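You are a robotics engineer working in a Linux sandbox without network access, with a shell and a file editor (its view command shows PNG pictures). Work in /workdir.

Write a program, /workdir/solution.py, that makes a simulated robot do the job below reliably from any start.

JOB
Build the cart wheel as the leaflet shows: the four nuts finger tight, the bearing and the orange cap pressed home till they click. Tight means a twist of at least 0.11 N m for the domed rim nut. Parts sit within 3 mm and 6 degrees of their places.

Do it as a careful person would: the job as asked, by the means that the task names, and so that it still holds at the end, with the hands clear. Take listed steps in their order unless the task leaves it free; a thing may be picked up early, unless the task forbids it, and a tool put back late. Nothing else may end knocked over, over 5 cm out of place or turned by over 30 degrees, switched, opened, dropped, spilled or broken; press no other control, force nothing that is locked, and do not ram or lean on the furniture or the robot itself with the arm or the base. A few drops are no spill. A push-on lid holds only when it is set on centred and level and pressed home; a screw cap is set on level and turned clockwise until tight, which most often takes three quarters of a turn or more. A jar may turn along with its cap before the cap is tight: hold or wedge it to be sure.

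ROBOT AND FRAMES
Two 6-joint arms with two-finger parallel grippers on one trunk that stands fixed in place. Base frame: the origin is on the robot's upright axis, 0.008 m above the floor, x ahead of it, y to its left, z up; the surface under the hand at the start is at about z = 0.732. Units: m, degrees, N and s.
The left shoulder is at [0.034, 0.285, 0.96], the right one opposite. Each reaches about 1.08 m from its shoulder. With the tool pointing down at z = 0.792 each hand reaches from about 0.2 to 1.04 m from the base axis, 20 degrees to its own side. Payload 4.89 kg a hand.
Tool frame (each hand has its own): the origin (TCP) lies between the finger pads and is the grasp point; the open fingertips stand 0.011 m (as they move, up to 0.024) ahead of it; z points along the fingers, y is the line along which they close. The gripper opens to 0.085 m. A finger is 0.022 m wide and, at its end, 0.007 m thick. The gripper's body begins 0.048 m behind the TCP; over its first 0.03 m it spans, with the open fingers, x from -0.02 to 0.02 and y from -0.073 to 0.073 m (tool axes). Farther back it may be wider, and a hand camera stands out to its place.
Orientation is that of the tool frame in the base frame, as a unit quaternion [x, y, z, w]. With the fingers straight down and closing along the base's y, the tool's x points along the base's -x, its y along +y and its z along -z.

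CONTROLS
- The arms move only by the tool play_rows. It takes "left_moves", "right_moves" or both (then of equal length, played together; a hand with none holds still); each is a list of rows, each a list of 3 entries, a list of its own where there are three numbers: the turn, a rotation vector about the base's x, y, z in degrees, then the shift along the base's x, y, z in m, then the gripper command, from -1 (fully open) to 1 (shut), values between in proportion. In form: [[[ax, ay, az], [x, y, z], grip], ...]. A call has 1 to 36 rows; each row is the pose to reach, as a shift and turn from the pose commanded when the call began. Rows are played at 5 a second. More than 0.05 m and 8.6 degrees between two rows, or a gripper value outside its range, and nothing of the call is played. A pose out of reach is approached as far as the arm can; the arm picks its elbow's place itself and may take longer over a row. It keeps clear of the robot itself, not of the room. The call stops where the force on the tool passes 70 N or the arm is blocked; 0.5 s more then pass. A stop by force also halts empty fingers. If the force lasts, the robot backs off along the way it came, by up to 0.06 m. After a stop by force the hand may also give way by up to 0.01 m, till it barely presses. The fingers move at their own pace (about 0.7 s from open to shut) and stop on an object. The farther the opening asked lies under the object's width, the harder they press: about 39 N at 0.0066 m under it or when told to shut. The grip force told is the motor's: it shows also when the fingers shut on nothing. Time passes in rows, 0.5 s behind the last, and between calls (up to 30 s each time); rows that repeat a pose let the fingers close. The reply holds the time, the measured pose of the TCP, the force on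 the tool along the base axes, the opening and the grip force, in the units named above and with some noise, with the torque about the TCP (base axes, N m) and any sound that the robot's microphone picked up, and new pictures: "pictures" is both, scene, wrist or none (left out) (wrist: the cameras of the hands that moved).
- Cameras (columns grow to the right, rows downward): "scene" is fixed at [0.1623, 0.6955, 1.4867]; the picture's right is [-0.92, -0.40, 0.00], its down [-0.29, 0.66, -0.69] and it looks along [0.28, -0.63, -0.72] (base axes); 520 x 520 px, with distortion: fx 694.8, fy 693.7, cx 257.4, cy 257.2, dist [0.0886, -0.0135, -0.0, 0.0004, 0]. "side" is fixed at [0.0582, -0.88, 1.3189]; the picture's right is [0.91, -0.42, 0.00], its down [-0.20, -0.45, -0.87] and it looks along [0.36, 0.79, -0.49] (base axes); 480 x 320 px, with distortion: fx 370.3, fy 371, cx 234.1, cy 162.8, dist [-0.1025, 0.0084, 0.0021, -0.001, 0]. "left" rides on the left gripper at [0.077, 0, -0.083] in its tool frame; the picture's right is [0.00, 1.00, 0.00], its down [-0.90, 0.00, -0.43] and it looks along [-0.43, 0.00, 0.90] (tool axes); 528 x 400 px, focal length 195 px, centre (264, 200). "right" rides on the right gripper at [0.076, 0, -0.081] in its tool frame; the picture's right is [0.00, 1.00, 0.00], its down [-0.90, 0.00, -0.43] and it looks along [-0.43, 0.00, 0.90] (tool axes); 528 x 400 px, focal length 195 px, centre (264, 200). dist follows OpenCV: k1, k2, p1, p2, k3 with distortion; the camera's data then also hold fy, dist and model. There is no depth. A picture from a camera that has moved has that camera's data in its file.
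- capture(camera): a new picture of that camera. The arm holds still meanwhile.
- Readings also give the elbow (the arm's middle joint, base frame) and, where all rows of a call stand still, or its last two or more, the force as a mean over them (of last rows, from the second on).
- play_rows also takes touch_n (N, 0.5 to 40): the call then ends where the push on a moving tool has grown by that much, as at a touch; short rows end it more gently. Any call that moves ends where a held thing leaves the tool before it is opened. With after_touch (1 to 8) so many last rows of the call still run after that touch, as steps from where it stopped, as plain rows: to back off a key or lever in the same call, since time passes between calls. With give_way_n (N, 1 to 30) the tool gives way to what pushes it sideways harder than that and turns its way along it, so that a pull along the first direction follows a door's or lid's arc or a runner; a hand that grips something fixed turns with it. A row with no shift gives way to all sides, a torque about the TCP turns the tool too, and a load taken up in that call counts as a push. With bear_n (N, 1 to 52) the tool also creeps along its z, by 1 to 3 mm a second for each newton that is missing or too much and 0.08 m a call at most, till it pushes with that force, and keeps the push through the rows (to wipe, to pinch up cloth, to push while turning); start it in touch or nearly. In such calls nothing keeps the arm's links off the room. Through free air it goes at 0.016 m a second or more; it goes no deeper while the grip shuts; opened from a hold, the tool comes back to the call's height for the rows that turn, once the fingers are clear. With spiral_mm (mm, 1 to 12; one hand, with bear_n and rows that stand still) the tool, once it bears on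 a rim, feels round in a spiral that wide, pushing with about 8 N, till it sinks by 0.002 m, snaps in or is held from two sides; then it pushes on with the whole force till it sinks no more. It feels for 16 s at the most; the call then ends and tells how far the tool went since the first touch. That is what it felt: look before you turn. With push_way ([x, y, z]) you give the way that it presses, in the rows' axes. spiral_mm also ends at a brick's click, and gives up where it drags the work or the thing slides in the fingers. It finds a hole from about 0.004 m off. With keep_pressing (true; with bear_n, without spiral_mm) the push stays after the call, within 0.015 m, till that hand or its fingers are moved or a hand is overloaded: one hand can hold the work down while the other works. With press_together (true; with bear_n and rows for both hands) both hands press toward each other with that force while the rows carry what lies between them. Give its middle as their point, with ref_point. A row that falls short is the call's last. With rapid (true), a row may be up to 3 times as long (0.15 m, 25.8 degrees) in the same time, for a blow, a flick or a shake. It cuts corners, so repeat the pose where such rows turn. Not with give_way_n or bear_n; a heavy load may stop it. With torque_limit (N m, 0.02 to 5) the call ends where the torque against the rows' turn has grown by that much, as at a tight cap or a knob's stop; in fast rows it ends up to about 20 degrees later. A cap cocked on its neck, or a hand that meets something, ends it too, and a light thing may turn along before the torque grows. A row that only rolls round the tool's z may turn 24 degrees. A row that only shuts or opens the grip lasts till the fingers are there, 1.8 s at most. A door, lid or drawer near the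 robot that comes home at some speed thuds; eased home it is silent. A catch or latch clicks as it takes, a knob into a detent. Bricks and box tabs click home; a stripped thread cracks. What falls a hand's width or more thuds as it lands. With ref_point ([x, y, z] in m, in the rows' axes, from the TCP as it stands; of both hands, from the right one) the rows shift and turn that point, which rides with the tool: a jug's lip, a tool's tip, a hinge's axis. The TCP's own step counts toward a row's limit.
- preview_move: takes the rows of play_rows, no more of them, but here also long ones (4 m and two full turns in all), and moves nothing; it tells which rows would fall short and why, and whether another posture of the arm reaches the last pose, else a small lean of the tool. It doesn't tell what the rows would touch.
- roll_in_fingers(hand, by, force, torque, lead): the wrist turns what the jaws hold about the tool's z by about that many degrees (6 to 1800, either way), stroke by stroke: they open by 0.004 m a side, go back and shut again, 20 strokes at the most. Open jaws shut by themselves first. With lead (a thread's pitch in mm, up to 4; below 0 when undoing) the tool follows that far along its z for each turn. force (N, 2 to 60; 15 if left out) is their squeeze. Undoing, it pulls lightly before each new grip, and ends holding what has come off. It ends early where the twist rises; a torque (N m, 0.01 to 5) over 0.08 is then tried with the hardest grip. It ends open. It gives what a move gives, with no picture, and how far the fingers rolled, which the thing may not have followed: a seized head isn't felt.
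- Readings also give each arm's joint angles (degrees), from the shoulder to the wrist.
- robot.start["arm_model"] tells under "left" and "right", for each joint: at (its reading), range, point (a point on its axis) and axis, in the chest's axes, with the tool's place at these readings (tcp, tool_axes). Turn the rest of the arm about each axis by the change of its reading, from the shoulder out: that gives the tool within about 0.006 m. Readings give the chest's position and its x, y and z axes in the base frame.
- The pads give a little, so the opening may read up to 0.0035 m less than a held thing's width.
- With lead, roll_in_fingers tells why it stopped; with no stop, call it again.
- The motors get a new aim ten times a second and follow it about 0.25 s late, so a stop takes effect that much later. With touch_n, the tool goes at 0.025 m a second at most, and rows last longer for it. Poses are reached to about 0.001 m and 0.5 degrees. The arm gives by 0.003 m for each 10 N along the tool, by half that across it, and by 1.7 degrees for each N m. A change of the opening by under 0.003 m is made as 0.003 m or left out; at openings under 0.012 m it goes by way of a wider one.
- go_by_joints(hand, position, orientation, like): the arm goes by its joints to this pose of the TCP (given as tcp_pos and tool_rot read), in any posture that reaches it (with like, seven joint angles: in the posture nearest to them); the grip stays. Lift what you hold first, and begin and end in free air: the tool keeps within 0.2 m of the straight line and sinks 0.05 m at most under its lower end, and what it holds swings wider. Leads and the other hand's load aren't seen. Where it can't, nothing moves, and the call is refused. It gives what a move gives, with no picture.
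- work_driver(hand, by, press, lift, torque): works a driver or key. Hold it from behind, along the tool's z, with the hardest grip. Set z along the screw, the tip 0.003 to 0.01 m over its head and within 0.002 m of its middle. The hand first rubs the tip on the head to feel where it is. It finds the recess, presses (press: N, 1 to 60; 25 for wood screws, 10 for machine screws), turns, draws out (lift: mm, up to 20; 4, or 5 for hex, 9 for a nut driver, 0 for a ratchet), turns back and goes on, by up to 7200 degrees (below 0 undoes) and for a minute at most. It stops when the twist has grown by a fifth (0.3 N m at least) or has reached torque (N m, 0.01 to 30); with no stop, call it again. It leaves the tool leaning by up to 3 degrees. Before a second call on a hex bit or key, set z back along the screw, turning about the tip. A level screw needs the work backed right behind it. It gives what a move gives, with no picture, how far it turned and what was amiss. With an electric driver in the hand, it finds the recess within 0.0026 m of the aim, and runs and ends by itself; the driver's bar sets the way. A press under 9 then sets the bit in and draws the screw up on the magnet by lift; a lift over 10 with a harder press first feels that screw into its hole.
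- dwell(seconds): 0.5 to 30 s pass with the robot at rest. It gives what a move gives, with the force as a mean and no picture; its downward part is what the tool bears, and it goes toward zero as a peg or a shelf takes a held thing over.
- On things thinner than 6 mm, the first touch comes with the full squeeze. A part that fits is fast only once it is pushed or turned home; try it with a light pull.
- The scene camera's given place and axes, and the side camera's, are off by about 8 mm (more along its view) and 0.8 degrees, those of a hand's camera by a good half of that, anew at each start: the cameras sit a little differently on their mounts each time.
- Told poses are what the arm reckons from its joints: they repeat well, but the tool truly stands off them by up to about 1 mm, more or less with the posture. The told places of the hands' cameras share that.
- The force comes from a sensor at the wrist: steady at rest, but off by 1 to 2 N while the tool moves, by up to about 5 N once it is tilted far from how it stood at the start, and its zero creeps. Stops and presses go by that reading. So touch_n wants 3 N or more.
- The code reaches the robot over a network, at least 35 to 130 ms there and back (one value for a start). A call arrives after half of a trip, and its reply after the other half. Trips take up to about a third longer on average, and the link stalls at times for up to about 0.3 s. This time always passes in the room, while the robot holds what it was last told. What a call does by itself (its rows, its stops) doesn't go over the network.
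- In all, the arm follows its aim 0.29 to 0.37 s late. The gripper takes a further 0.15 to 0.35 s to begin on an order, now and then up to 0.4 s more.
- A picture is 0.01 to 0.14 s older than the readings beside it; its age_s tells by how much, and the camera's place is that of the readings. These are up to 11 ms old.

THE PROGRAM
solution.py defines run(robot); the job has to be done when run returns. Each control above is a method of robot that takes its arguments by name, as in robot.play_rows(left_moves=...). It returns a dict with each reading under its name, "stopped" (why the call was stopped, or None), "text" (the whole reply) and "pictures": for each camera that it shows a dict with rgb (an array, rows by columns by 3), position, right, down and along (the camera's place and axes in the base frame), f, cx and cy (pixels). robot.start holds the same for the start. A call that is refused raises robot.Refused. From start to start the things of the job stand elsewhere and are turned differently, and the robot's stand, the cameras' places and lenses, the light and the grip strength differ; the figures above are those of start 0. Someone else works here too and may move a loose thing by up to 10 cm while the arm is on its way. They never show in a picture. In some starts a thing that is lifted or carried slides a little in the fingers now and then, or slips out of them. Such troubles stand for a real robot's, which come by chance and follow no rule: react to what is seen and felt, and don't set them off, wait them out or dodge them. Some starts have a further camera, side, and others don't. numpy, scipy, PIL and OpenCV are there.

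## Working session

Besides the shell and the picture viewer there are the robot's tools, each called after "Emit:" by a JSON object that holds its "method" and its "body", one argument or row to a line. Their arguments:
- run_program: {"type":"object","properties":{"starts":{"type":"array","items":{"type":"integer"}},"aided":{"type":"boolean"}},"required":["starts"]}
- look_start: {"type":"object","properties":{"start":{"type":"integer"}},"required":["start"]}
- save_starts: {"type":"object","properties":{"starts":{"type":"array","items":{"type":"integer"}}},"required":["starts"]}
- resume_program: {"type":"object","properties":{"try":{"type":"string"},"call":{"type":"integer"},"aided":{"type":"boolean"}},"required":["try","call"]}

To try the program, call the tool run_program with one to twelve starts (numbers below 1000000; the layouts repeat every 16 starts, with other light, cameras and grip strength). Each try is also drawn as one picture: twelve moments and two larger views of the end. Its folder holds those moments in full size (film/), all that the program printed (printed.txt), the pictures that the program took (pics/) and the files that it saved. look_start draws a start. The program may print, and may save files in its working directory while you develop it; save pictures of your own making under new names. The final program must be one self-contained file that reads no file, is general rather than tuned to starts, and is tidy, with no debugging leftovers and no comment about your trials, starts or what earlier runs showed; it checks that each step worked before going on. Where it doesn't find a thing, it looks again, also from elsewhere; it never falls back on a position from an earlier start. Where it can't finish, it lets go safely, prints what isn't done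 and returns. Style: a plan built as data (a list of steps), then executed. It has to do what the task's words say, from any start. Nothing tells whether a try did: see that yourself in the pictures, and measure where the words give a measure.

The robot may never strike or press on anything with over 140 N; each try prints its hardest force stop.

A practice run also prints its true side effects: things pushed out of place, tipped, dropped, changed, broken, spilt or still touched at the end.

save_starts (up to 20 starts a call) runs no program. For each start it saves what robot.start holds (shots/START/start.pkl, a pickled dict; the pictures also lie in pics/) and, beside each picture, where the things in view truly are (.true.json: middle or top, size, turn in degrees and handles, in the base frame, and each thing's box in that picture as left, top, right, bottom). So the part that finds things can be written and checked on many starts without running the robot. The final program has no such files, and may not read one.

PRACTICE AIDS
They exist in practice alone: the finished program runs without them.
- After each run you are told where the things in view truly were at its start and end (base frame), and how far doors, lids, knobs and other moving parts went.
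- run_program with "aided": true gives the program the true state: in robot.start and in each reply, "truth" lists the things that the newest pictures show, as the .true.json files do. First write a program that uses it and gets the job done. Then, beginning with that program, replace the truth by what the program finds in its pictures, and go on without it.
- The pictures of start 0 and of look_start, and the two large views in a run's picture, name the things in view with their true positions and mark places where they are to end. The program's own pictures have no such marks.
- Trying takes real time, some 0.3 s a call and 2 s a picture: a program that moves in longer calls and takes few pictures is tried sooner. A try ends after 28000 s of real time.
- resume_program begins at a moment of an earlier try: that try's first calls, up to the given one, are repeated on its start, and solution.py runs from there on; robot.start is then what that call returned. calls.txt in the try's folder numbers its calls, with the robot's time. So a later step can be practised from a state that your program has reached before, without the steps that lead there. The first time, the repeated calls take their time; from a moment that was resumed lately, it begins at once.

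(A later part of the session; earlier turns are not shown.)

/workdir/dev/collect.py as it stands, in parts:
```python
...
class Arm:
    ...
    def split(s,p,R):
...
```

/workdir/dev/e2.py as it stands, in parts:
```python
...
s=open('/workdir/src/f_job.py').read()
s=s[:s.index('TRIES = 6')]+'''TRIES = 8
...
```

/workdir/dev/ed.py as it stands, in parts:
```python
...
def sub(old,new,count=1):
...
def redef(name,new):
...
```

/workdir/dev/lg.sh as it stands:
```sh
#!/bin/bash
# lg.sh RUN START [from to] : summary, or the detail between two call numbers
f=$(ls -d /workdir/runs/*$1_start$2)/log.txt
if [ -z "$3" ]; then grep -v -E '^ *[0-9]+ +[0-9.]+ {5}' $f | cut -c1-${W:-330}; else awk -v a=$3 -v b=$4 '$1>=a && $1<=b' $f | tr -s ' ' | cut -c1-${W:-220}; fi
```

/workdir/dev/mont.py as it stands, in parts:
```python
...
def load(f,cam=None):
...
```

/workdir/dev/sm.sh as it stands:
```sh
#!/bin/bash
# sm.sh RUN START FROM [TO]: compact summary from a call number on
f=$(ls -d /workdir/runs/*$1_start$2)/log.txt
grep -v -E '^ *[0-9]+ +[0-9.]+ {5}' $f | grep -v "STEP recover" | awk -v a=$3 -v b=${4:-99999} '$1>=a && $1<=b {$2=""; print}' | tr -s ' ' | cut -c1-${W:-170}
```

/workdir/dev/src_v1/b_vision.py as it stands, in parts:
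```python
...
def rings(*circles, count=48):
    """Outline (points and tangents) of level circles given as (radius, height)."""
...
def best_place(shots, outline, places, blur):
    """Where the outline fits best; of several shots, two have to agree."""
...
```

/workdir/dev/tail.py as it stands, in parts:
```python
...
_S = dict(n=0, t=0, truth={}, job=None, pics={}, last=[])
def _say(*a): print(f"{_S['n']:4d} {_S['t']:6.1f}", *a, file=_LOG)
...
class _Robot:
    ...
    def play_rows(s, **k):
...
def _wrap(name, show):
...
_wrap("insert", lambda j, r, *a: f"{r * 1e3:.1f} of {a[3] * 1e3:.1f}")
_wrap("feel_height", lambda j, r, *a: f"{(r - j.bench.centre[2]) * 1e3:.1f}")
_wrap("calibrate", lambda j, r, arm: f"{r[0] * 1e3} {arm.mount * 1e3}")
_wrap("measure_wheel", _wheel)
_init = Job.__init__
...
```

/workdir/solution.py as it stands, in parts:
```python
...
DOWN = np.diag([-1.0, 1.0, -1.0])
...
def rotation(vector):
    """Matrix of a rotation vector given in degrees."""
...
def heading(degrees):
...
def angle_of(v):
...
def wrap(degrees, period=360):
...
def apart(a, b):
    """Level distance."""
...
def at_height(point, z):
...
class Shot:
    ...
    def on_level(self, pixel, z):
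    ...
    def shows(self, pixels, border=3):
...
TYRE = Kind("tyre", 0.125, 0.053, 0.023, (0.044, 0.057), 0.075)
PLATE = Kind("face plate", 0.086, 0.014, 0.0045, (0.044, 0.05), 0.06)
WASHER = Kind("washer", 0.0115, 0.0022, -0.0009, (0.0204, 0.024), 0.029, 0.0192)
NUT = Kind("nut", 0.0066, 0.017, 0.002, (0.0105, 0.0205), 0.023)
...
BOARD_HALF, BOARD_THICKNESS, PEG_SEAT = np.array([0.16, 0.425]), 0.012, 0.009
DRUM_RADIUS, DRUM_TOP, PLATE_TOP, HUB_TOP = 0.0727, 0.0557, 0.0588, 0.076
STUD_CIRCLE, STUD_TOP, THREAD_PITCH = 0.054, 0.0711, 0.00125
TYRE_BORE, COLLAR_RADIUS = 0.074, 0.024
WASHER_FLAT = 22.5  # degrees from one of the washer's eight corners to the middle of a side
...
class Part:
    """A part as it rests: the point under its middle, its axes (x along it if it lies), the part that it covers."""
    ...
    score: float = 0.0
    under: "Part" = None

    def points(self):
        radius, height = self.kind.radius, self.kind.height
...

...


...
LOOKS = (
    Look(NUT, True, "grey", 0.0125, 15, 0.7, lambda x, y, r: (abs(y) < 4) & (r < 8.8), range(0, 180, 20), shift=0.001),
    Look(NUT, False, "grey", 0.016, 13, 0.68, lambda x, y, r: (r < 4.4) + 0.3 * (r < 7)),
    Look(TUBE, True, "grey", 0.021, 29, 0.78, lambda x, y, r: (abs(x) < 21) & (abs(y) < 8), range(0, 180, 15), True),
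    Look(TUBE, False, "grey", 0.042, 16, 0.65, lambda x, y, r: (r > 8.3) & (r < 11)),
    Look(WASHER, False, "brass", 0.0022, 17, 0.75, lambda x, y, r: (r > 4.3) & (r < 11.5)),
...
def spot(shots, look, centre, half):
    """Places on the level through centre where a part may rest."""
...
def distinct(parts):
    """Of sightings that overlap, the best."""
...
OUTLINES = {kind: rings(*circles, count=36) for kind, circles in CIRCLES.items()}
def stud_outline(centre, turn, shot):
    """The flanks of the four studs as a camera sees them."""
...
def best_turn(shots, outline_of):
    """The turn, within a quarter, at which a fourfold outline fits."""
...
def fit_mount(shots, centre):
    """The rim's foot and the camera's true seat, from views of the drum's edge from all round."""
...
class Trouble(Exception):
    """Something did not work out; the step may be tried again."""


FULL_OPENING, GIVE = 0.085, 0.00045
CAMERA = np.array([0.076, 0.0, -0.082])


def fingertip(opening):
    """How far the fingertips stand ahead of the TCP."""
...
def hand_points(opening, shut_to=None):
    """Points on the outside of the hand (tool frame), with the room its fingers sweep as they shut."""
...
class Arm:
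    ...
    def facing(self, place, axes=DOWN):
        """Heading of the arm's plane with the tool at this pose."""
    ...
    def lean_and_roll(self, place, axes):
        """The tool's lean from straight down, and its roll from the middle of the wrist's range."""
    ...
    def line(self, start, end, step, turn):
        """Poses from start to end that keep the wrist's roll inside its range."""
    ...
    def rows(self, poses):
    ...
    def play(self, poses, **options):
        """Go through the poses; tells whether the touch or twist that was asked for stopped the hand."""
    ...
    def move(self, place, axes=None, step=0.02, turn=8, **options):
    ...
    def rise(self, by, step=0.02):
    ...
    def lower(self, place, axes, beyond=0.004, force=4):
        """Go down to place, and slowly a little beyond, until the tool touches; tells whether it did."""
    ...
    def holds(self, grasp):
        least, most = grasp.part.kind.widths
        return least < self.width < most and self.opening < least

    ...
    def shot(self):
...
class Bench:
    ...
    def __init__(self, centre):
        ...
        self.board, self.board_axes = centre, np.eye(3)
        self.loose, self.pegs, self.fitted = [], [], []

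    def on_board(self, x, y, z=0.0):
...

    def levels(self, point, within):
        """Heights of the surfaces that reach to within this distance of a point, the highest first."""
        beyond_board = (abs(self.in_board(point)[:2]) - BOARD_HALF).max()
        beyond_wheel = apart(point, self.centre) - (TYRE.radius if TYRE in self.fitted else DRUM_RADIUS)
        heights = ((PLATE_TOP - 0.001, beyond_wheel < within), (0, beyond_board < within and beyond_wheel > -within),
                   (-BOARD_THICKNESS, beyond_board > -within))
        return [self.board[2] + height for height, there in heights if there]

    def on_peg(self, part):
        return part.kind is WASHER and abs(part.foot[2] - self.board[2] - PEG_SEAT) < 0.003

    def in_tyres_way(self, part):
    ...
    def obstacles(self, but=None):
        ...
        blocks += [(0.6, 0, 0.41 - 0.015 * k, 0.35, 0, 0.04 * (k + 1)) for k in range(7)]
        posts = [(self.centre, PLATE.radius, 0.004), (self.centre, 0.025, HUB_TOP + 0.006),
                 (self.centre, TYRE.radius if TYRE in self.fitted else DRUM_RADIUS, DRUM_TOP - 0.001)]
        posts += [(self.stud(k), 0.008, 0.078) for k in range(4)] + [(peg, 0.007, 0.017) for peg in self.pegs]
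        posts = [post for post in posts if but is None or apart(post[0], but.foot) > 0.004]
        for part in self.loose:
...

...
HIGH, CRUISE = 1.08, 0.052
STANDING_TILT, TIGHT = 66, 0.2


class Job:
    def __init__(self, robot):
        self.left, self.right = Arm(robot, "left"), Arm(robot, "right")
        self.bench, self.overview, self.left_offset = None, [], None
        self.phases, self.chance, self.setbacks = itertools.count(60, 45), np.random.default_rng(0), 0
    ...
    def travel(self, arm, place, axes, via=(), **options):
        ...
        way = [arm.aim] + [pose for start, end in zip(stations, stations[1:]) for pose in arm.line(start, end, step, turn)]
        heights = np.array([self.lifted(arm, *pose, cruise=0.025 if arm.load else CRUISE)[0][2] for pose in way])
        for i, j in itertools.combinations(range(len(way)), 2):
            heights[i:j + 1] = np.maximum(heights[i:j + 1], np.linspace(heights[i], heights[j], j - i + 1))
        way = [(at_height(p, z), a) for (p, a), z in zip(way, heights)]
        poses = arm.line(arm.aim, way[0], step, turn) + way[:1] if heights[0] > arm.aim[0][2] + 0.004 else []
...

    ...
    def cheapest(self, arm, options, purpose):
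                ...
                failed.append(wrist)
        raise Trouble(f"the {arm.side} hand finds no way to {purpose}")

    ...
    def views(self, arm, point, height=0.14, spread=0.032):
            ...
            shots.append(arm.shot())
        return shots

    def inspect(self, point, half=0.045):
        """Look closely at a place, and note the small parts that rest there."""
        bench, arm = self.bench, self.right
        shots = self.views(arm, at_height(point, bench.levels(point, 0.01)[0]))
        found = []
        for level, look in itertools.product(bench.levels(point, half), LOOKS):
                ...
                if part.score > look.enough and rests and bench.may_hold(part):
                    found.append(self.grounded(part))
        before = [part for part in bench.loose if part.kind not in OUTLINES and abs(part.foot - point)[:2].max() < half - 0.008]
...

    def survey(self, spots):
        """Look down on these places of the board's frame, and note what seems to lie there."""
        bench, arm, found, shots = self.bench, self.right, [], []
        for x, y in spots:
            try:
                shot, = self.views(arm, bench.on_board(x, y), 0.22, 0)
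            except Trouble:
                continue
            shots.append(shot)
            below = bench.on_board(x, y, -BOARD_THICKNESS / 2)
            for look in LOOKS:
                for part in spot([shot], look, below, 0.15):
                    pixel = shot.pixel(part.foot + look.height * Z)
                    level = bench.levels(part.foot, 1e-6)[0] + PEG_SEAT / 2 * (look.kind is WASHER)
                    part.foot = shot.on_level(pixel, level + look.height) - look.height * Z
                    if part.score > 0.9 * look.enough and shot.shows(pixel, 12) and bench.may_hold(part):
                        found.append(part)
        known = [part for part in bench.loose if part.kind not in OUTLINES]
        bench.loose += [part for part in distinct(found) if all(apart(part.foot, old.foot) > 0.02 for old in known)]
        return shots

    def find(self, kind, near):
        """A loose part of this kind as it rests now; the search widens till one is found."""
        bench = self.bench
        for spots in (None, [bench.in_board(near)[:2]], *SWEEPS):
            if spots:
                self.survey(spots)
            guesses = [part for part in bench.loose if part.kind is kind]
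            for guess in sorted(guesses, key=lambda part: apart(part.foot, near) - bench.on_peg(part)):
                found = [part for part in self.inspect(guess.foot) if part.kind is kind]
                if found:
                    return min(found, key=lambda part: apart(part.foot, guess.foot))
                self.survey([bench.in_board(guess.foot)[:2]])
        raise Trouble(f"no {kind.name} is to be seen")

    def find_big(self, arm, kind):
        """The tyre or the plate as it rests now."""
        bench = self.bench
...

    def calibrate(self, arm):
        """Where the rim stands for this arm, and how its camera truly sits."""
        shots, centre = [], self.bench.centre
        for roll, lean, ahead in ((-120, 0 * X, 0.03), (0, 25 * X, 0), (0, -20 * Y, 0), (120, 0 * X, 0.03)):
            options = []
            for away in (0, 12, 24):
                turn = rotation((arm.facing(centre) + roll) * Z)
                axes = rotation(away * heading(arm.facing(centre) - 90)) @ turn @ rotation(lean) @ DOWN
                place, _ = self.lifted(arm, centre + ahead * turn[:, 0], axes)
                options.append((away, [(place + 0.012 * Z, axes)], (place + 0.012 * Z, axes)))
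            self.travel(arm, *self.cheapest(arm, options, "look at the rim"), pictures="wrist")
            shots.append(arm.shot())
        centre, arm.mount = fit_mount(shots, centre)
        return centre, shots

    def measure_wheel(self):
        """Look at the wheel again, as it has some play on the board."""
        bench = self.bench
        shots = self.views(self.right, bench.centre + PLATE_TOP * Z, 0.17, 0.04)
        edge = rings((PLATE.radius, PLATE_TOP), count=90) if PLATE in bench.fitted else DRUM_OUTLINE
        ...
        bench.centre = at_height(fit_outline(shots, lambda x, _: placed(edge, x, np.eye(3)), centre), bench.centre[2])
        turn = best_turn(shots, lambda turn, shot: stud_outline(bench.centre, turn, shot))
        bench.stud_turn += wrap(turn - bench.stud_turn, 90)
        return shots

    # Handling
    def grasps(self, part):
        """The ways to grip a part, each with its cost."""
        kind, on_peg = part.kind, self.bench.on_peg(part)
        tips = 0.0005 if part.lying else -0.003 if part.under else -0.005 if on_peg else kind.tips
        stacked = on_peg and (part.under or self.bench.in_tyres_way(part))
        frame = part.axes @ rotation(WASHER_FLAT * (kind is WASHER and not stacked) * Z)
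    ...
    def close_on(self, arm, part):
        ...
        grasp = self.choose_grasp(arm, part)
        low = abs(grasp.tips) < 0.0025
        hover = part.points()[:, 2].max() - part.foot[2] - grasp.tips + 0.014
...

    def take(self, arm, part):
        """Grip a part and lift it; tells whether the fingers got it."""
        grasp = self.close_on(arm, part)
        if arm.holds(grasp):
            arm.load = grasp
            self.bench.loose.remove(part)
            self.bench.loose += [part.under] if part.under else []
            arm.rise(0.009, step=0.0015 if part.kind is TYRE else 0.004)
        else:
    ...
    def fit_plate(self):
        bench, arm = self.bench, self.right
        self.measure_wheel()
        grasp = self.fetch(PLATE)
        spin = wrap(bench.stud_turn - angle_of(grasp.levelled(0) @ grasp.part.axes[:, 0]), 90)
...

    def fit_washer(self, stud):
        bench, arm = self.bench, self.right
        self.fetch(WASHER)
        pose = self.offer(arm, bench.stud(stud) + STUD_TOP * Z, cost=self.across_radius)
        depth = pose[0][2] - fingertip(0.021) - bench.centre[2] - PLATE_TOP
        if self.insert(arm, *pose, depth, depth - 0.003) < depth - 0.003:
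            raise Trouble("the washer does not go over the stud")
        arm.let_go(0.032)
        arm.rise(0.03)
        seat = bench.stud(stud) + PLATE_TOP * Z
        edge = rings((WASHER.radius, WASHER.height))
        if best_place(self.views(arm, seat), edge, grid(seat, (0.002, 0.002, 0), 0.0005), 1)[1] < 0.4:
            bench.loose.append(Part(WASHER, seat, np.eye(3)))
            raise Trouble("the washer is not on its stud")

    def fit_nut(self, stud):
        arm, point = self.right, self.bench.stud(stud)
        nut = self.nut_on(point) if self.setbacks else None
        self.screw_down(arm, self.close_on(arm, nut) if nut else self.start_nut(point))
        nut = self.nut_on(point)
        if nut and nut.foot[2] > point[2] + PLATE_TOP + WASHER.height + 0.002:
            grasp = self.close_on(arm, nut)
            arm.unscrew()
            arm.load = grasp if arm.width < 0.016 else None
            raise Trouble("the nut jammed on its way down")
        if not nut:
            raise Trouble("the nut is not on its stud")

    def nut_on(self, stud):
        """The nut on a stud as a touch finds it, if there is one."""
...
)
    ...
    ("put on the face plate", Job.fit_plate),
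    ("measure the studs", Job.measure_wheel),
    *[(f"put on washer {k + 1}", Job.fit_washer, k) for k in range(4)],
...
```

```bash
cd /workdir/dev && cp -r ../src src_v2 && cat > e5.py <<'E'
from ed import *
redef('calibrate','''
    def calibrate(self, arm):
        """Where the rim stands for this arm, and how its camera truly sits."""
        shots, centre = [], self.bench.centre
        for roll, lean, shift in RIM_VIEWS:
            options = []
            for away in (0, 12, 24):
                turn = rotation((arm.facing(centre) + roll) * Z)
                axes = rotation(away * heading(arm.facing(centre) - 90)) @ turn @ rotation(lean) @ DOWN
                place = self.lifted(arm, centre + turn @ shift, axes)[0] + 0.012 * Z
                options.append((away, [(place, axes)], (place, axes)))
            with contextlib.suppress(Unreachable):
                self.travel(arm, *self.cheapest(arm, options, "look at the rim"), pictures="wrist")
                shots.append(arm.shot())
        if len(shots) < 4:
            raise Trouble("the rim can't be seen from enough sides")
        centre, arm.mount = fit_mount(shots, centre)
        return centre, shots
''')
sub('''STANDING_TILT, TIGHT = 66, 0.2
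''','''STANDING_TILT, TIGHT = 66, 0.2

# The hand's roll, its lean and its place from the rim's foot, to have the rim all over the picture.
RIM_VIEWS = ((-120, 0 * X, (0.03, 0, 0.1)), (-60, 0 * X, (0.05, 0.08, 0.11)), (0, 25 * X, (0, 0, 0.1)),
             (0, 0 * X, (0.11, 0, 0.16)), (0, -20 * Y, (0, 0, 0.1)), (60, 0 * X, (0.05, -0.08, 0.11)),
             (120, 0 * X, (0.03, 0, 0.1)))
''')
sub('''    """Something did not work out; the step may be tried again."""
''','''    """Something did not work out; the step may be tried again."""


class Unreachable(Trouble):
    """The hand has no room or reach for a move."""
''')
sub('raise Trouble(f"the {arm.side} hand finds no way','raise Unreachable(f"the {arm.side} hand finds no way')
sub('''        turn = best_turn(shots, lambda turn, shot: stud_outline(bench.centre, turn, shot))
        bench.stud_turn += wrap(turn - bench.stud_turn, 90)
        return shots
''','''        return shots

    def measure_studs(self):
        bench, shots = self.bench, self.measure_wheel()
        turn = best_turn(shots, lambda turn, shot: stud_outline(bench.centre, turn, shot))
        bench.stud_turn += wrap(turn - bench.stud_turn, 90)
''')
sub('("measure the studs", Job.measure_wheel)','("measure the studs", Job.measure_studs)',2)
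sub('''        self.measure_wheel()
        grasp''','''        self.measure_studs()
        grasp''')
sub('_wrap("measure_wheel", _wheel)','_wrap("measure_studs", _wheel)\n_wrap("slide_clear", lambda *a: "")')
redef('levels','''
    def levels(self, point, within):
        """Heights of the surfaces that reach to within this distance of a point, the highest first."""
        beyond_board = (abs(self.in_board(point)[:2]) - BOARD_HALF).max()
        beyond_wheel = apart(point, self.centre) - (TYRE.radius if TYRE in self.fitted else DRUM_RADIUS)
        beyond_plate = apart(point, self.centre) - PLATE.radius if PLATE in self.fitted else np.inf
        edges = np.inf, beyond_plate, beyond_wheel, beyond_board, -np.inf
        return [self.board[2] + height
                for height, inner, outer in zip((PLATE_TOP, TYRE_TOP, 0, -BOARD_THICKNESS), edges, edges[1:])
                if inner > -within and outer < within]
''')
sub('TYRE_BORE, COLLAR_RADIUS = 0.074, 0.024','TYRE_BORE, TYRE_TOP, COLLAR_RADIUS = 0.074, 0.055, 0.024')
sub('''        posts = [(self.centre, PLATE.radius, 0.004), (self.centre, 0.025, HUB_TOP + 0.006),
                 (self.centre, TYRE.radius if TYRE in self.fitted else DRUM_RADIUS, DRUM_TOP - 0.001)]
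        posts += [(self.stud(k), 0.008, 0.078) for k in range(4)] + [(peg, 0.007, 0.017) for peg in self.pegs]
''','''        posts = [(self.centre, PLATE.radius, PLATE_TOP - 0.001 if PLATE in self.fitted else 0.004),
                 (self.centre, TYRE.radius if TYRE in self.fitted else DRUM_RADIUS, TYRE_TOP - 0.001),
                 (self.centre, COLLAR_RADIUS, HUB_TOP + 0.006), *[(peg, 0.007, 0.017) for peg in self.pegs]]
        for k, kinds in enumerate(self.on_studs):
            posts.append((self.stud(k), 0.0075, 0.078) if NUT in kinds else (self.stud(k), 0.004, STUD_TOP))
            posts += [(self.stud(k), WASHER.radius, PLATE_TOP + 0.001)] * (WASHER in kinds)
''')
sub('''        self.loose, self.pegs, self.fitted = [], [], []
''','''        self.loose, self.pegs, self.fitted, self.on_studs = [], [], [], [[] for _ in range(4)]
''')
# travel: stay low
sub('''        heights = np.array([self.lifted(arm, *pose, cruise=0.025 if arm.load else CRUISE)[0][2] for pose in way])
        for i, j in itertools.combinations(range(len(way)), 2):
            heights[i:j + 1] = np.maximum(heights[i:j + 1], np.linspace(heights[i], heights[j], j - i + 1))
''','''        heights = np.array([self.lifted(arm, *pose, cruise=0 if arm.load else CRUISE)[0][2] for pose in way])
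        index = np.arange(len(way))
        heights = (heights - 0.7 * step * abs(index - index[:, None])).max(1)
        heights = np.minimum(np.maximum.accumulate(heights), np.maximum.accumulate(heights[::-1])[::-1])
''')
redef('survey','''
    def survey(self, spots):
        """Look down on these places of the board's frame, and note what seems to lie there."""
        bench, found, shots = self.bench, [], []
        for point in (bench.on_board(x, y) for x, y in spots):
            with contextlib.suppress(Unreachable):
                shots += self.views(self.right, point, 0.22, 0)
                found += self.sightings(shots[-1], point - BOARD_THICKNESS / 2 * Z)
                if TYRE in bench.fitted and apart(point, bench.centre) < 0.2:
                    found += self.sightings(shots[-1], bench.centre + DRUM_TOP * Z)
        known = [part for part in bench.loose if part.kind not in OUTLINES]
        bench.loose += [part for part in distinct(found) if all(apart(part.foot, old.foot) > 0.02 for old in known)]
        return shots

    def sightings(self, shot, centre):
        """The small parts that one picture seems to show on or near the level through centre."""
        bench = self.bench
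        for look in LOOKS:
            for part in spot([shot], look, centre, 0.15):
                pixel = shot.pixel(part.foot + look.height * Z)
                level = bench.levels(part.foot, 1e-6)[0] + PEG_SEAT / 2 * (look.kind is WASHER)
                part.foot = shot.on_level(pixel, level + look.height) - look.height * Z
                plain = part.score > 0.9 * look.enough and shot.shows(pixel, 12)
                if plain and abs(level - centre[2]) < 0.02 and bench.may_hold(part):
                    yield part
''')
redef('find','''
    def find(self, kind, near):
        """A loose part of this kind as it rests now; the search widens till one is found."""
        bench = self.bench
        for spots in (None, [bench.in_board(near)[:2]], *SWEEPS):
            if spots:
                self.survey(spots)
            guesses = [part for part in bench.loose if part.kind is kind or spots in SWEEPS and not part.sure]
            for guess in sorted(guesses, key=lambda part: apart(part.foot, near) + (part.kind is not kind)):
                found = [part for part in self.inspect(guess.foot) if part.kind is kind]
                if found:
                    return min(found, key=lambda part: apart(part.foot, guess.foot))
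                if guess.kind is kind:
                    self.survey([bench.in_board(guess.foot)[:2]])
        raise Trouble(f"no {kind.name} is to be seen")
''')
sub('''    under: "Part" = None
''','''    under: "Part" = None
    sure: bool = False
''')
sub('found.append(self.grounded(part))','found.append(replace(self.grounded(part), sure=True))')
sub('''tips = 0.0005 if part.lying else -0.003 if part.under else -0.005 if on_peg else kind.tips
        stacked = on_peg and (part.under or self.bench.in_tyres_way(part))''',
'''tips = 0.0005 if part.lying else 0.0009 if part.under else -0.003 if on_peg else kind.tips
        stacked = on_peg and (part.under or self.bench.in_tyres_way(part))''')
sub('kind, on_peg = part.kind, self.bench.on_peg(part)','kind, on_peg = part.kind, part.under or self.bench.on_peg(part)')
sub('low = abs(grasp.tips) < 0.0025','low = abs(grasp.tips) < 0.0025 and not part.under')
sub('''        if arm.holds(grasp):
            arm.load = grasp
''','''        if arm.holds(grasp):
            if grasp.rough and part.kind is NUT:
                arm.grip(arm.width - 0.003)
            arm.load = grasp
''')
sub('return least < self.width < most and self.opening < least','return least < self.width < most and self.opening < max(least, self.width - 0.0012)')
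redef('feel_height','''
    def feel_height(self, arm, point, force=4, hover=0.015, opening=0.0):
        """The height at which the fingertips touch, coming down on a point of the wheel."""
        arm.opening = opening
        place = point + fingertip(opening) * Z
        outward = angle_of(point - self.bench.centre) if opening else self.bench.stud_turn + 45
        turns = [rotation((outward + turn) * Z) @ DOWN for turn in range(0, 360, 180 if opening else 90)]
        axes = min(turns, key=lambda axes: abs(arm.lean_and_roll(place, axes)[1]))
        self.settle_at(arm, place + hover * Z, axes)
        arm.lower(place, axes, 0.008, force)
        return arm.place[2] - fingertip(opening)
''')
redef('fit_washer','''
    def fit_washer(self, stud):
        bench, arm = self.bench, self.right
        seat = bench.stud(stud) + PLATE_TOP * Z
        if not (self.setbacks and self.washers_on(seat)):
            self.fetch(WASHER)
            pose = self.offer(arm, bench.stud(stud) + STUD_TOP * Z, cost=self.across_radius)
            depth = pose[0][2] - fingertip(0.021) - seat[2]
            if self.insert(arm, *pose, depth, depth - 0.004) < depth - 0.004:
                raise Trouble("the washer does not go over the stud")
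            arm.let_go(0.032)
            arm.rise(0.02)
        count = self.washers_on(seat)
        if count > 1 and self.take(arm, Part(WASHER, seat, np.eye(3), under=Part(WASHER, seat, np.eye(3)))):
            self.park(arm)
        if count != 1:
            raise Trouble(f"the stud seems to have {count} washers on it")
        bench.on_studs[stud].append(WASHER)

    def washers_on(self, seat):
        """How many washers the fingers feel on either side of a stud."""
        top = self.feel_height(self.right, seat + WASHER.height * Z, opening=0.014)
        return max(0, round((top - seat[2]) / WASHER.height))
''')
sub('''        if not nut:
            raise Trouble("the nut is not on its stud")
''','''        if not nut:
            raise Trouble("the nut is not on its stud")
        self.bench.on_studs[stud].append(NUT)
''')
sub('''    def take(self, arm, part):
        """Grip a part and lift it; tells whether the fingers got it."""
        grasp = self.close_on(arm, part)
''','''    def slide_clear(self, arm, part):
        """Slide a part toward the open under a light press of the fingertips."""
        bench, options = self.bench, []
        blocks, points = bench.obstacles(but=part), part.points()
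        ways = 0.016 * heading(np.arange(0, 360, 15))
        way = max(ways, key=lambda way: sum(bench.room(points + k * way, blocks) for k in (0.25, 0.5, 1)))
        place = at_height(part.foot, points[:, 2].max() + fingertip(0))
        for turn in range(0, 360, 15):
            axes = rotation(turn * Z) @ DOWN
            room = min(bench.room(place + k * way + hand_points(0) @ axes.T, blocks) for k in (0, 0.5, 1))
            if room > 0.001:
                options.append((-1e4 * min(room, 0.008), [(place, axes)], axes))
        axes = self.cheapest(arm, options, f"get at the {part.kind.name}")
        arm.opening = 0
        self.settle_at(arm, place + 0.02 * Z, axes)
        if arm.lower(place, axes):
            arm.play(arm.line(arm.aim, (arm.aim[0] + way, axes), 0.002, 8), bear_n=5)
        arm.rise(0.02)
        part.foot = part.foot + way

    def take(self, arm, part):
        """Grip a part and lift it; tells whether the fingers got it."""
        try:
            grasp = self.close_on(arm, part)
        except Unreachable:
            if part.kind in OUTLINES:
                raise
            self.slide_clear(arm, part)
            return False
''')
E
python3 e5.py; cat > stress.py <<'E'

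# stress: drop things on purpose
_rng = np.random.default_rng(int(time.time() * 1e3) % 100000)
_plain = _Robot.play_rows
_DROP = {DROPS}
def _dropping(s, **k):
    side = "left" if "left_moves" in k else "right"; arm = getattr(_S["job"], side); rows = k[side + "_moves"]
    name = arm.load.part.kind.name.split()[-1] if arm.load else None
    if name and k.get("rapid") and len(rows) > 6 and _S["job"].setbacks < 1 and _rng.random() < _DROP.get(name, 0):
        i = int(_rng.integers(0, len(rows) - 5)); g = 1 - 2 * min(0.085, arm.width + 0.008) / 0.085
        cut = rows[:i] + [[a, b, g] for a, b, _ in rows[i:i + 4]]
        s.r.play_rows(**{side + "_moves": cut}, rapid=True); _S["n"] += 1
        r = _plain(s, **{side + "_moves": [[[0, 0, 0], [0, 0, 0], rows[0][2]]]})
        _say("  DROP", name, i, "of", len(rows))
        return dict(r, stopped="the held thing left the tool")
    return _plain(s, **k)
_Robot.play_rows = _dropping
_carry = carry_out
TRIES = 4
def carry_out(job, action, *arguments):
    ok = _carry(job, action, *arguments)
    if not ok:
        _say("FAILED", action.__name__); _S["failed"] = _S.get("failed", 0) + 1
    return ok or _S["failed"] < 3 and PLATE in job.bench.fitted
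E
cat > build.sh <<'E'
#!/bin/bash
# build.sh [final | 'washer=0.5,nut=0.3']
cd /workdir; cat src/*.py > solution.py
if [ "$1" != final ]; then cat dev/tail.py >> solution.py; [ -z "$1" ] || sed "s/{DROPS}/dict($1)/" dev/stress.py >> solution.py; fi
python3 -m py_compile solution.py && wc -l solution.py
E
./build.sh washer=0.5
```

```text
1571 solution.py
```

```bash
cd /workdir/dev && cat > e5.py <<'E'
from ed import *
redef('washers_on','''
    def washers_on(self, seat):
        """How many washers are on a stud: the camera tells whether there is one, the fingers feel how high they lie."""
        edge = rings((WASHER.radius, WASHER.height))
        if best_place(self.views(self.right, seat), edge, grid(seat + 0.001 * Z, (0.002, 0.002, 0.001), 0.0005), 1)[1] < 0.4:
            return 0
        top = self.feel_height(self.right, seat + WASHER.height * Z, opening=0.014)
        return max(1, round((top - seat[2]) / WASHER.height))
''')
E
python3 e5.py; ./build.sh washer=0.5
```

```text
1574 solution.py
```

Emit:
{"method": "run_program", "body": {
  "starts": [123,126,128,129],
  "aided": true
}}

```text
start 123: the program ran to its end; ended at 1585 s after 978 calls; force stops 1, the hardest at 153 N; side effects: none; picture: runs/032_start123/film.png
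truly, at the start (base frame, m): flat-free tyre middle [0.395, 0.259, 0.775], turned -1.0 degrees; rim face plate middle [0.553, -0.278, 0.756], turned -64.0 degrees; bearing spacer tube middle [0.342, -0.391, 0.77], turned -157.0 degrees; rim washer middle [0.33, 0.052, 0.759], turned -84.0 degrees; rim washer middle [0.336, -0.01, 0.759], turned -84.0 degrees; rim washer middle [0.342, -0.071, 0.759], turned -84.0 degrees; rim washer middle [0.348, -0.133, 0.759], turned -84.0 degrees; wheel bearing middle [0.653, -0.493, 0.743], turned -131.0 degrees; hub dust cap middle [0.496, -0.493, 0.743], turned -82.0 degrees; domed rim nut middle [0.393, -0.178, 0.755], turned 173.0 degrees; domed rim nut middle [0.596, -0.432, 0.755], turned -176.0 degrees; domed rim nut middle [0.338, -0.172, 0.755], turned 28.0 degrees; domed rim nut middle [0.419, -0.341, 0.755], turned -69.0 degrees; cart wheel leaflet middle [0.802, -0.041, 0.87], turned -72.0 degrees; wheel rim middle [0.468, -0.04, 0.787], turned -84.0 degrees; cart wheel kit board middle [0.468, -0.04, 0.753], turned -84.0 degrees
truly, at the end (base frame, m): flat-free tyre middle [0.469, -0.039, 0.778], turned -77.0 degrees; rim face plate middle [0.469, -0.04, 0.812], turned -85.0 degrees; bearing spacer tube middle [0.469, -0.04, 0.792], turned -146.0 degrees; rim washer middle [0.434, -0.081, 0.809], turned -24.0 degrees; rim washer middle [0.427, -0.005, 0.809], turned -93.0 degrees; rim washer middle [0.349, -0.067, 0.757], turned -83.0 degrees; rim washer middle [0.504, 0.001, 0.809], turned -74.0 degrees; wheel bearing middle [0.469, -0.04, 0.82], turned -114.0 degrees; hub dust cap middle [0.469, -0.04, 0.826], turned -98.0 degrees; domed rim nut middle [0.434, -0.081, 0.818], turned -22.0 degrees; domed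 rim nut middle [0.51, -0.075, 0.816], turned 151.0 degrees; domed rim nut middle [0.503, 0.002, 0.818], turned 1.0 degrees; domed rim nut middle [0.427, -0.005, 0.818], turned 4.0 degrees
The wheel is built.
62:washer slipped out of fingers; 369:no washer is to be seen; 445:no washer is to be seen; 532:no washer is to be seen; 625:no washer is to be seen;

start 126: the program ran to its end; ended at 443 s after 298 calls; force stops 0; side effects: wh washer is still touched; wh washer is still touched; picture: runs/032_start126/film.png
truly, at the start (base frame, m): flat-free tyre middle [0.496, 0.259, 0.774], turned 14.0 degrees; rim face plate middle [0.672, -0.257, 0.754], turned -64.0 degrees; bearing spacer tube middle [0.552, -0.489, 0.756], turned 169.0 degrees; rim washer middle [0.444, 0.069, 0.757], turned -84.0 degrees; rim washer middle [0.451, 0.008, 0.757], turned -84.0 degrees; rim washer middle [0.458, -0.054, 0.757], turned -84.0 degrees; rim washer middle [0.465, -0.115, 0.757], turned -84.0 degrees; wheel bearing middle [0.647, -0.413, 0.754], turned -94.0 degrees; hub dust cap middle [0.519, -0.281, 0.753], turned 104.0 degrees; domed rim nut middle [0.527, -0.164, 0.754], turned 125.0 degrees; domed rim nut middle [0.541, -0.34, 0.754], turned 105.0 degrees; domed rim nut middle [0.483, -0.233, 0.756], turned -58.0 degrees; domed rim nut middle [0.466, -0.398, 0.754], turned -33.0 degrees; wheel rim middle [0.583, -0.021, 0.785], turned -84.0 degrees; cart wheel kit board middle [0.583, -0.021, 0.751], turned -84.0 degrees; cart wheel leaflet middle [0.903, 0.054, 0.868], turned -73.0 degrees
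truly, at the end (base frame, m): flat-free tyre middle [0.583, -0.02, 0.776], turned -63.0 degrees; rim face plate middle [0.584, -0.021, 0.81], turned -83.0 degrees; bearing spacer tube middle [0.552, -0.489, 0.756], turned 169.0 degrees; rim washer middle [0.455, 0.073, 0.755], turned -74.0 degrees; rim washer middle [0.617, 0.022, 0.807], turned 171.0 degrees; rim washer middle [0.541, 0.013, 0.81], turned -17.0 degrees; rim washer middle [0.541, 0.013, 0.807], turned 8.0 degrees; wheel bearing middle [0.647, -0.413, 0.754], turned -94.0 degrees; hub dust cap middle [0.519, -0.281, 0.753], turned 104.0 degrees; domed rim nut middle [0.544, -0.207, 0.754], turned -177.0 degrees; domed rim nut middle [0.541, -0.34, 0.754], turned 105.0 degrees; domed rim nut middle [0.483, -0.233, 0.756], turned -58.0 degrees; domed rim nut middle [0.466, -0.398, 0.754], turned -33.0 degrees; wheel rim middle [0.583, -0.021, 0.785], turned -83.0 degrees; cart wheel kit board middle [0.583, -0.021, 0.751], turned -84.0 degrees; cart wheel leaflet middle [0.903, 0.054, 0.868], turned -73.0 degrees
CRASH

start 128: the program ran to its end; ended at 2465 s after 1465 calls; force stops 0; side effects: none; picture: runs/032_start128/film.png
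truly, at the start (base frame, m): flat-free tyre middle [0.442, 0.24, 0.777], turned 180.0 degrees; rim face plate middle [0.493, -0.259, 0.758], turned -68.0 degrees; bearing spacer tube middle [0.558, -0.4, 0.772], turned -3.0 degrees; rim washer middle [0.292, 0.085, 0.761], turned -88.0 degrees; rim washer middle [0.294, 0.023, 0.761], turned -88.0 degrees; rim washer middle [0.296, -0.039, 0.761], turned -88.0 degrees; rim washer middle [0.298, -0.101, 0.761], turned -88.0 degrees; wheel bearing middle [0.565, -0.452, 0.751], turned -81.0 degrees; hub dust cap middle [0.384, -0.435, 0.757], turned 38.0 degrees; domed rim nut middle [0.253, -0.152, 0.745], turned -94.0 degrees; domed rim nut middle [0.301, -0.39, 0.757], turned 109.0 degrees; domed rim nut middle [0.327, -0.178, 0.757], turned 1.0 degrees; domed rim nut middle [0.34, -0.358, 0.757], turned -19.0 degrees; cart wheel leaflet middle [0.771, -0.018, 0.872], turned -94.0 degrees; wheel rim middle [0.423, -0.016, 0.789], turned -88.0 degrees; cart wheel kit board middle [0.423, -0.016, 0.755], turned -88.0 degrees
truly, at the end (base frame, m): flat-free tyre middle [0.424, -0.018, 0.78], turned 110.0 degrees; rim face plate middle [0.423, -0.017, 0.814], turned -88.0 degrees; bearing spacer tube middle [0.423, -0.017, 0.794], turned 31.0 degrees; rim washer middle [0.463, -0.054, 0.811], turned -165.0 degrees; rim washer middle [0.3, 0.062, 0.752], turned -159.0 degrees; rim washer middle [0.305, -0.043, 0.76], turned -65.0 degrees; rim washer middle [0.46, 0.023, 0.811], turned -73.0 degrees; wheel bearing middle [0.423, -0.016, 0.823], turned -98.0 degrees; hub dust cap middle [0.423, -0.016, 0.828], turned 68.0 degrees; domed rim nut middle [0.386, -0.056, 0.818], turned 161.0 degrees; domed rim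 nut middle [0.463, -0.053, 0.82], turned -8.0 degrees; domed rim nut middle [0.46, 0.023, 0.82], turned 2.0 degrees; domed rim nut middle [0.384, 0.021, 0.818], turned 163.0 degrees
The wheel is built.
78:washer slipped out of fingers; 192:washer slipped out of fingers; 318:washer does not come upright into ; 422:washer does not come upright into ; 526:washer does not come upright into ; 626:washer does not come upright into ; 730:washer does not come upright into ; 834:washer does not come upright into ; 938:washer does not come upright into ; 1038:washer does not come upright into ;

start 129: the program ran to its end; ended at 1342 s after 810 calls; force stops 0; side effects: none; picture: runs/032_start129/film.png
truly, at the start (base frame, m): flat-free tyre middle [0.527, 0.362, 0.788], turned 14.0 degrees; rim face plate middle [0.603, -0.207, 0.768], turned -64.0 degrees; bearing spacer tube middle [0.434, -0.446, 0.76], turned 8.0 degrees; rim washer middle [0.38, 0.122, 0.771], turned -84.0 degrees; rim washer middle [0.386, 0.061, 0.771], turned -84.0 degrees; rim washer middle [0.392, -0.001, 0.771], turned -84.0 degrees; rim washer middle [0.398, -0.063, 0.771], turned -84.0 degrees; wheel bearing middle [0.665, -0.395, 0.762], turned 7.0 degrees; hub dust cap middle [0.512, -0.458, 0.756], turned 66.0 degrees; domed rim nut middle [0.377, -0.324, 0.756], turned 100.0 degrees; domed rim nut middle [0.401, -0.218, 0.768], turned 78.0 degrees; domed rim nut middle [0.453, -0.098, 0.768], turned -13.0 degrees; domed rim nut middle [0.41, -0.373, 0.768], turned 138.0 degrees; wheel rim middle [0.518, 0.03, 0.799], turned -84.0 degrees; cart wheel leaflet middle [0.825, 0.156, 0.882], turned -83.0 degrees; cart wheel kit board middle [0.518, 0.03,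 0.765], turned -84.0 degrees
truly, at the end (base frame, m): flat-free tyre middle [0.518, 0.03, 0.791], turned -60.0 degrees; rim face plate middle [0.519, 0.03, 0.824], turned -83.0 degrees; bearing spacer tube middle [0.519, 0.031, 0.805], turned 28.0 degrees; rim washer middle [0.428, 0.155, 0.762], turned -154.0 degrees; rim washer middle [0.386, 0.06, 0.771], turned -84.0 degrees; rim washer middle [0.552, 0.073, 0.821], turned -76.0 degrees; rim washer middle [0.477, 0.064, 0.821], turned -144.0 degrees; wheel bearing middle [0.518, 0.03, 0.833], turned -9.0 degrees; hub dust cap middle [0.518, 0.03, 0.838], turned 80.0 degrees; domed rim nut middle [0.476, 0.064, 0.831], turned 4.0 degrees; domed rim nut middle [0.485, -0.012, 0.829], turned 155.0 degrees; domed rim nut middle [0.56, -0.004, 0.829], turned 150.0 degrees
The wheel is built.
94:washer slipped out of fingers; 129:fingers met something on their way; 199:washer slipped out of fingers; 286:washer slipped out of fingers; 326:right hand finds no way to get at ; 334:right hand finds no way to get at ; 342:right hand finds no way to get at ; 350:right hand finds no way to get at ; 354:right hand finds no way to get at ; 362:right hand finds no way to get at ; 370:right hand finds no way to get at ; 378:right hand finds no way to get at ; 464:nut slipped out of fingers;
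```

```bash
cd /workdir && grep -h -E "calibrate \[|measure_studs \[" runs/032_*/log.txt | tr -s ' ' | cut -c1-100; echo; W=150 dev/sm.sh 032 123 50 300 | grep -v -E "STEP|feel_h|find_big|calib|measure"; grep -n "force" runs/032_start123/log.txt | grep -v changed | head -3 | cut -c1-250; tail -12 runs/032_start126/log.txt | cut -c1-200
```

```text
 21 29.9 calibrate [468.1 -39.3 749.7] [ 3.7 -0.6 0.7 3.3 2.6 5.2]
 120 174.1 calibrate [467.6 -39.5 749.2] [2.1 1.5 4.6 0.6 4.7 0.9]
 150 233.4 measure_studs [468.4 -39.3 749.3] 50.3 err [0.4 0.7 0.3] 0.3
 171 266.9 measure_studs [469. -39. 749.3] 50.7 err [1. 1. 0.3] 0.7
 629 887.4 measure_studs [468.3 -39.5 749.3] 48.8 err [0.3 0.5 0.3] -0.2
 21 28.9 calibrate [582.6 -20.4 747.6] [ 4. -4.4 7.1 -0.9 -2.9 1.5]
 113 161.6 calibrate [582.7 -21.3 747.9] [-1.3 -0.3 3.6 -0.1 0.4 -3.2]
 143 219.8 measure_studs [582.9 -20.4 747.2] 51.5 err [-0.1 0.6 0.2] -0.5
 164 256.0 measure_studs [583.4 -20.6 747.2] 52.2 err [0.4 0.4 0.2] 0.2
 21 29.5 calibrate [422.7 -15.9 751. ] [-4.6 -0.5 0.2 0.1 -8.3 1.9]
 104 148.4 calibrate [422.8 -15.6 750.8] [-1.8 0.8 -4.5 0.9 -1.2 0.4]
 134 206.7 measure_studs [422.4 -15.9 750.4] 46.6 err [-0.6 0.1 -0.6] -0.4
 155 239.3 measure_studs [422.5 -16.4 750.4] 46.6 err [-0.5 -0.4 -0.6] -0.4
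1087 1723.5 measure_studs [422.2 -16.8 750.4] 47.6 err [-0.8 -0.8 -0.6] 0.6
 21 28.4 calibrate [517.6 30.9 762.3] [ 1.3 -2.5 1. 5.1 -0.1 -7.7]
 120 164.1 calibrate [517.4 30.1 760.9] [ 1.1 -1.4 4.1 -11.5 2.5 -5.1]
 165 242.5 measure_studs [517.3 30.7 762. ] 50.7 err [0.3 0.7 1. ] -0.3
 186 277.0 measure_studs [517.8 30.9 762. ] 51.7 err [0.8 0.9 1. ] 0.7
 382 543.3 measure_studs [518.1 30.8 762. ] 50.9 err [1.1 0.8 1. ] -0.1

53 inspect <washer [-128. -19. 9.] lean=0 s=0.91 err=[0.2 0.2 0.3] dyaw=90 tilt=0>
54 choose_grasp rough=False lean=0 roll=17 open=29
59 take True 22.7
62 DROP washer 1 of 8
62 TROUBLE clear_tyre_seat the washer slipped out of the fingers
68 inspect <washer [-128. 105. 9.] lean=0 s=0.89 err=[0.8 0.7 0.3] dyaw=90 tilt=0>
72 inspect <nut lying [-142. -120. 0.] lean=0 s=0.96 err=[ 0.5 -0. 0.3] dyaw=-87 tilt=90> <washer [-129. -80. 9.] lean=0 s=0.90 err=[-0.2 1.1 0.3] dya
76 inspect <washer [-128. 44. 9.] lean=0 s=0.88 err=[0.2 1.7 0.3] dyaw=90 tilt=0>
77 choose_grasp rough=False lean=0 roll=55 open=29
82 take True 22.7
92 inspect <nut lying [ -88. -130. 0.] lean=0 s=0.91 err=[0.1 0.9 0.3] dyaw=-79 tilt=90>
93 choose_grasp rough=False lean=6 roll=-108 open=24
99 take True 15.2
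125 choose_grasp rough=False lean=0 roll=5 open=75
130 take True 50.5
136 insert 20.2 of 17.0
155 choose_grasp rough=False lean=0 roll=-5 open=60
160 take True 48.0
165 insert 20.2 of 20.3
175 inspect <washer [-128. -81. 9.] lean=0 s=0.96 err=[0.7 0.3 0.3] dyaw=90 tilt=0> <nut lying [-142. -120. 0.] lean=0 s=0.96 err=[ 0.7 -0.5 0.3] dyaw
176 choose_grasp rough=False lean=0 roll=2 open=29
181 take True 21.3
186 insert 8.7 of 9.2
199 inspect <washer [-129. 104. 9.] lean=0 s=0.93 err=[-0.2 0. 0.3] dyaw=67 tilt=0>
200 choose_grasp rough=False lean=0 roll=72 open=29
205 take True 22.7
210 insert 12.9 of 13.1
223 inspect <washer [-128. 105. 9.] lean=0 s=0.96 err=[0.4 0.8 0.3] dyaw=90 tilt=0>
224 choose_grasp rough=False lean=0 roll=-63 open=29
229 take True 21.3
234 insert 9.2 of 9.2
245 survey <nut lying [ -90. -180. 0.] 0.00> <nut lying [-142. -120. 0.] 0.96> <nut lying [-103. 94. 0.] 0.64> <nut [ 32. -40. 59.] 0.63>
259 survey <washer [39. 31. 63.] 0.77>
263 inspect
265 survey
269 inspect
273 inspect
277 inspect <nut lying [ -90. -179. 0.] lean=0 s=0.94 err=[0.1 1. 0.3] dyaw=-96 tilt=90>
281 inspect <nut lying [ -78. -295. 0.] lean=0 s=0.90 err=[0.4 1. 0.3] dyaw=-96 tilt=90>
285 inspect <tube [-159. -337. 0.] lean=0 s=0.92 err=[0.7 0.4 0.3] dyaw=157 tilt=0>
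289 inspect <nut lying [ 89. -402. 0.] lean=0 s=0.94 err=[-0.2 0.9 0.3] dyaw=-85 tilt=90>
293 inspect <cap [ -16. -454. -12.] lean=0 s=0.96 err=[ 0.4 -0.2 0.3] dyaw=82 tilt=0>
297 inspect <bearing [ 141. -470. -12.] lean=0 s=0.94 err=[ 1.1 -0.1 0.3] dyaw=131 tilt=0>
184: 186  291.1      play<lower r 5 [38.8 37.8 83.5] F [-0.  0.  1.] Tz=-0.01 w=20.8/17 held[ 0.2 -0.  -9.3] tilt=6 the force on the tool passed its limit a 
    job.recover(); getattr(Job, name)(job, *arguments); return True
                   ~~~~~~~~~~~~~~~~~~^^^^^^^^^^^^^^^^^
  File "solution.py", line 1309, in fit_washer
    if count > 1 and self.take(arm, Part(WASHER, seat, np.eye(3), under=Part(WASHER, seat, np.eye(3)))):
                     ~~~~~~~~~^^^^^^^^^^^^^^^^^^^^^^^^^^^^^^^^^^^^^^^^^^^^^^^^^^^^^^^^^^^^^^^^^^^^^^^^^
  File "solution.py", line 1516, in _g
    r = f(self, *a, **k); _say("  " + name, show(self, r, *a)); return r
  File "solution.py", line 1025, in take
    self.bench.loose.remove(part)
    ~~~~~~~~~~~~~~~~~~~~~~~^^^^^^
ValueError: list.remove(x): x not in list
```

```bash
cd /workdir && W=230 dev/lg.sh 032 123 181 188; sed -n '185,187p' runs/032_start123/calls.txt | cut -c1-600; echo; W=200 dev/lg.sh 032 123 208 210;  W=200 dev/lg.sh 032 123 232 234; echo; W=170 dev/sm.sh 032 126 165 300 | grep -v STEP | tail -32
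```

```text
 181 282.3 play<move r 3 [-128.2 -81.3 39. ] F [-0. 0. -0.] Tz=-0.02 w=21.3/19 held[ 0.5 -0.3 1.2] tilt=0 
 181 282.3 take True 21.3
 183 286.2 play<glide r 15 [ 39.1 38.9 100.8] F [0. 0. 1.] Tz=0.0 w=21.3/19 held[0.3 0.1 1. ] tilt=1 
 184 287.5 play<glide r 3 [39. 38.8 99.9] F [0. 0. 1.] Tz=0.0 w=21.3/19 held[0.2 0.1 1.1] tilt=1 
 185 289.6 play<lower r 7 [38.7 38.1 88.2] F [-0. 0. 1.] Tz=-0.01 w=21.3/20 held[ 0.3 -0.4 0.4] tilt=1 
 186 291.1 play<lower r 5 [38.8 37.8 83.5] F [-0. 0. 1.] Tz=-0.01 w=20.8/17 held[ 0.2 -0. -9.3] tilt=6 the force on the tool passed its limit a 
 186 291.1 insert 8.7 of 9.2
 187 292.5 play<grip r 1 [39.1 37.8 83.3] F [-0. 0. -0.] Tz=-0.01 w=32.0/0 
 188 293.7 play<move r 2 [ 39.3 38. 103.3] F [-0. 0. -0.] Tz=-0.03 w=32.0/0 
185 289.6 s play_rows
186 291.1 s play_rows
187 292.5 s play_rows

 208 323.4 play<glide r 3 [-37.8 38.3 104. ] F [-0. 0. 0.] Tz=-0.01 w=22.7/22 held[ 1. 0.8 -1.7] tilt=0 
 209 325.8 play<lower r 7 [-37. 38. 93.8] F [ 0. -0. 1.] Tz=0.0 w=22.7/22 held[ 0.9 0.3 -1.9] tilt=6 the force on the tool changed by as much 
 210 333.0 play<feel_round r 4 [-38.1 40. 83.2] F [0. 0. 2.] Tz=-0.01 w=22.7/22 held[ 0.8 0. -1.5] tilt=4 the right tool went since the first touch: [-0.0009, 0.0011, 0.0001] it sank and bears again, 
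 210 333.0 insert 12.9 of 13.1
 232 367.3 play<glide r 3 [-37.2 -38.5 100.2] F [-0. 0. 1.] Tz=0.0 w=21.3/19 held[-0.1 0. 0.4] tilt=1 
 233 369.0 play<lower r 7 [-37.3 -37.7 92.4] F [-0. 0. 1.] Tz=0.0 w=21.3/18 held[0.9 0.1 0.6] tilt=1 the force on the tool changed by as much 
 234 372.9 play<feel_round r 4 [-38.2 -38.1 83. ] F [-0. 0. 1.] Tz=0.01 w=21.3/18 held[0.6 0.5 0.2] tilt=2 the right tool went since the first touch: [-0.0005, -0.0005, -0.0087] it sank and bears agai
 234 372.9 insert 9.2 of 9.2

168 inspect <washer [-129. -81. 9.] lean=0 s=0.97 err=[-1. -0.4 0.2] dyaw=68 tilt=0>
169 choose_grasp rough=False lean=0 roll=7 open=29
174 take True 22.8
177 DROP washer 7 of 15
177 TROUBLE fit_washer the washer slipped out of the fingers
187 inspect <washer [-128. 105. 9.] lean=0 s=0.93 err=[-0.2 0.2 0.2] dyaw=68 tilt=0>
188 choose_grasp rough=False lean=0 roll=80 open=29
193 take True 22.8
198 insert 13.2 of 13.1
207 feel_height 60.8
211 inspect <washer [-128. 105. 9.] lean=0 s=0.90 err=[-0.5 0.5 0.2] dyaw=90 tilt=0>
212 choose_grasp rough=False lean=0 roll=79 open=29
217 take True 21.3
220 DROP washer 4 of 11
220 TROUBLE fit_washer the washer slipped out of the fingers
230 inspect <washer [-83. 71. 55.] lean=0 s=0.90 err=[ 0.5 -0.2 -0.8] dyaw=70 tilt=0>
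231 choose_grasp rough=True lean=12 roll=82 open=29
238 take False 28.9
242 inspect <washer [-82. 72. 55.] lean=0 s=0.96 err=[ 0.3 0. -0.8] dyaw=79 tilt=0>
243 choose_grasp rough=True lean=12 roll=135 open=29
250 take False 28.9
254 inspect <washer [-82. 71. 55.] lean=0 s=0.95 err=[ 0.3 -0.4 -0.8] dyaw=91 tilt=0>
255 choose_grasp rough=True lean=12 roll=-37 open=29
261 take True 20.9
263 TROUBLE fit_washer the washer slipped out of the fingers
273 inspect <washer [-129. -80. 9.] lean=0 s=0.96 err=[-1.2 0.7 0.2] dyaw=67 tilt=0>
274 choose_grasp rough=False lean=0 roll=-150 open=29
279 take True 22.8
284 insert 9.1 of 9.2
293 feel_height 62.6
294 choose_grasp rough=False lean=0 roll=-75 open=29
298 CRASH *arguments)
```

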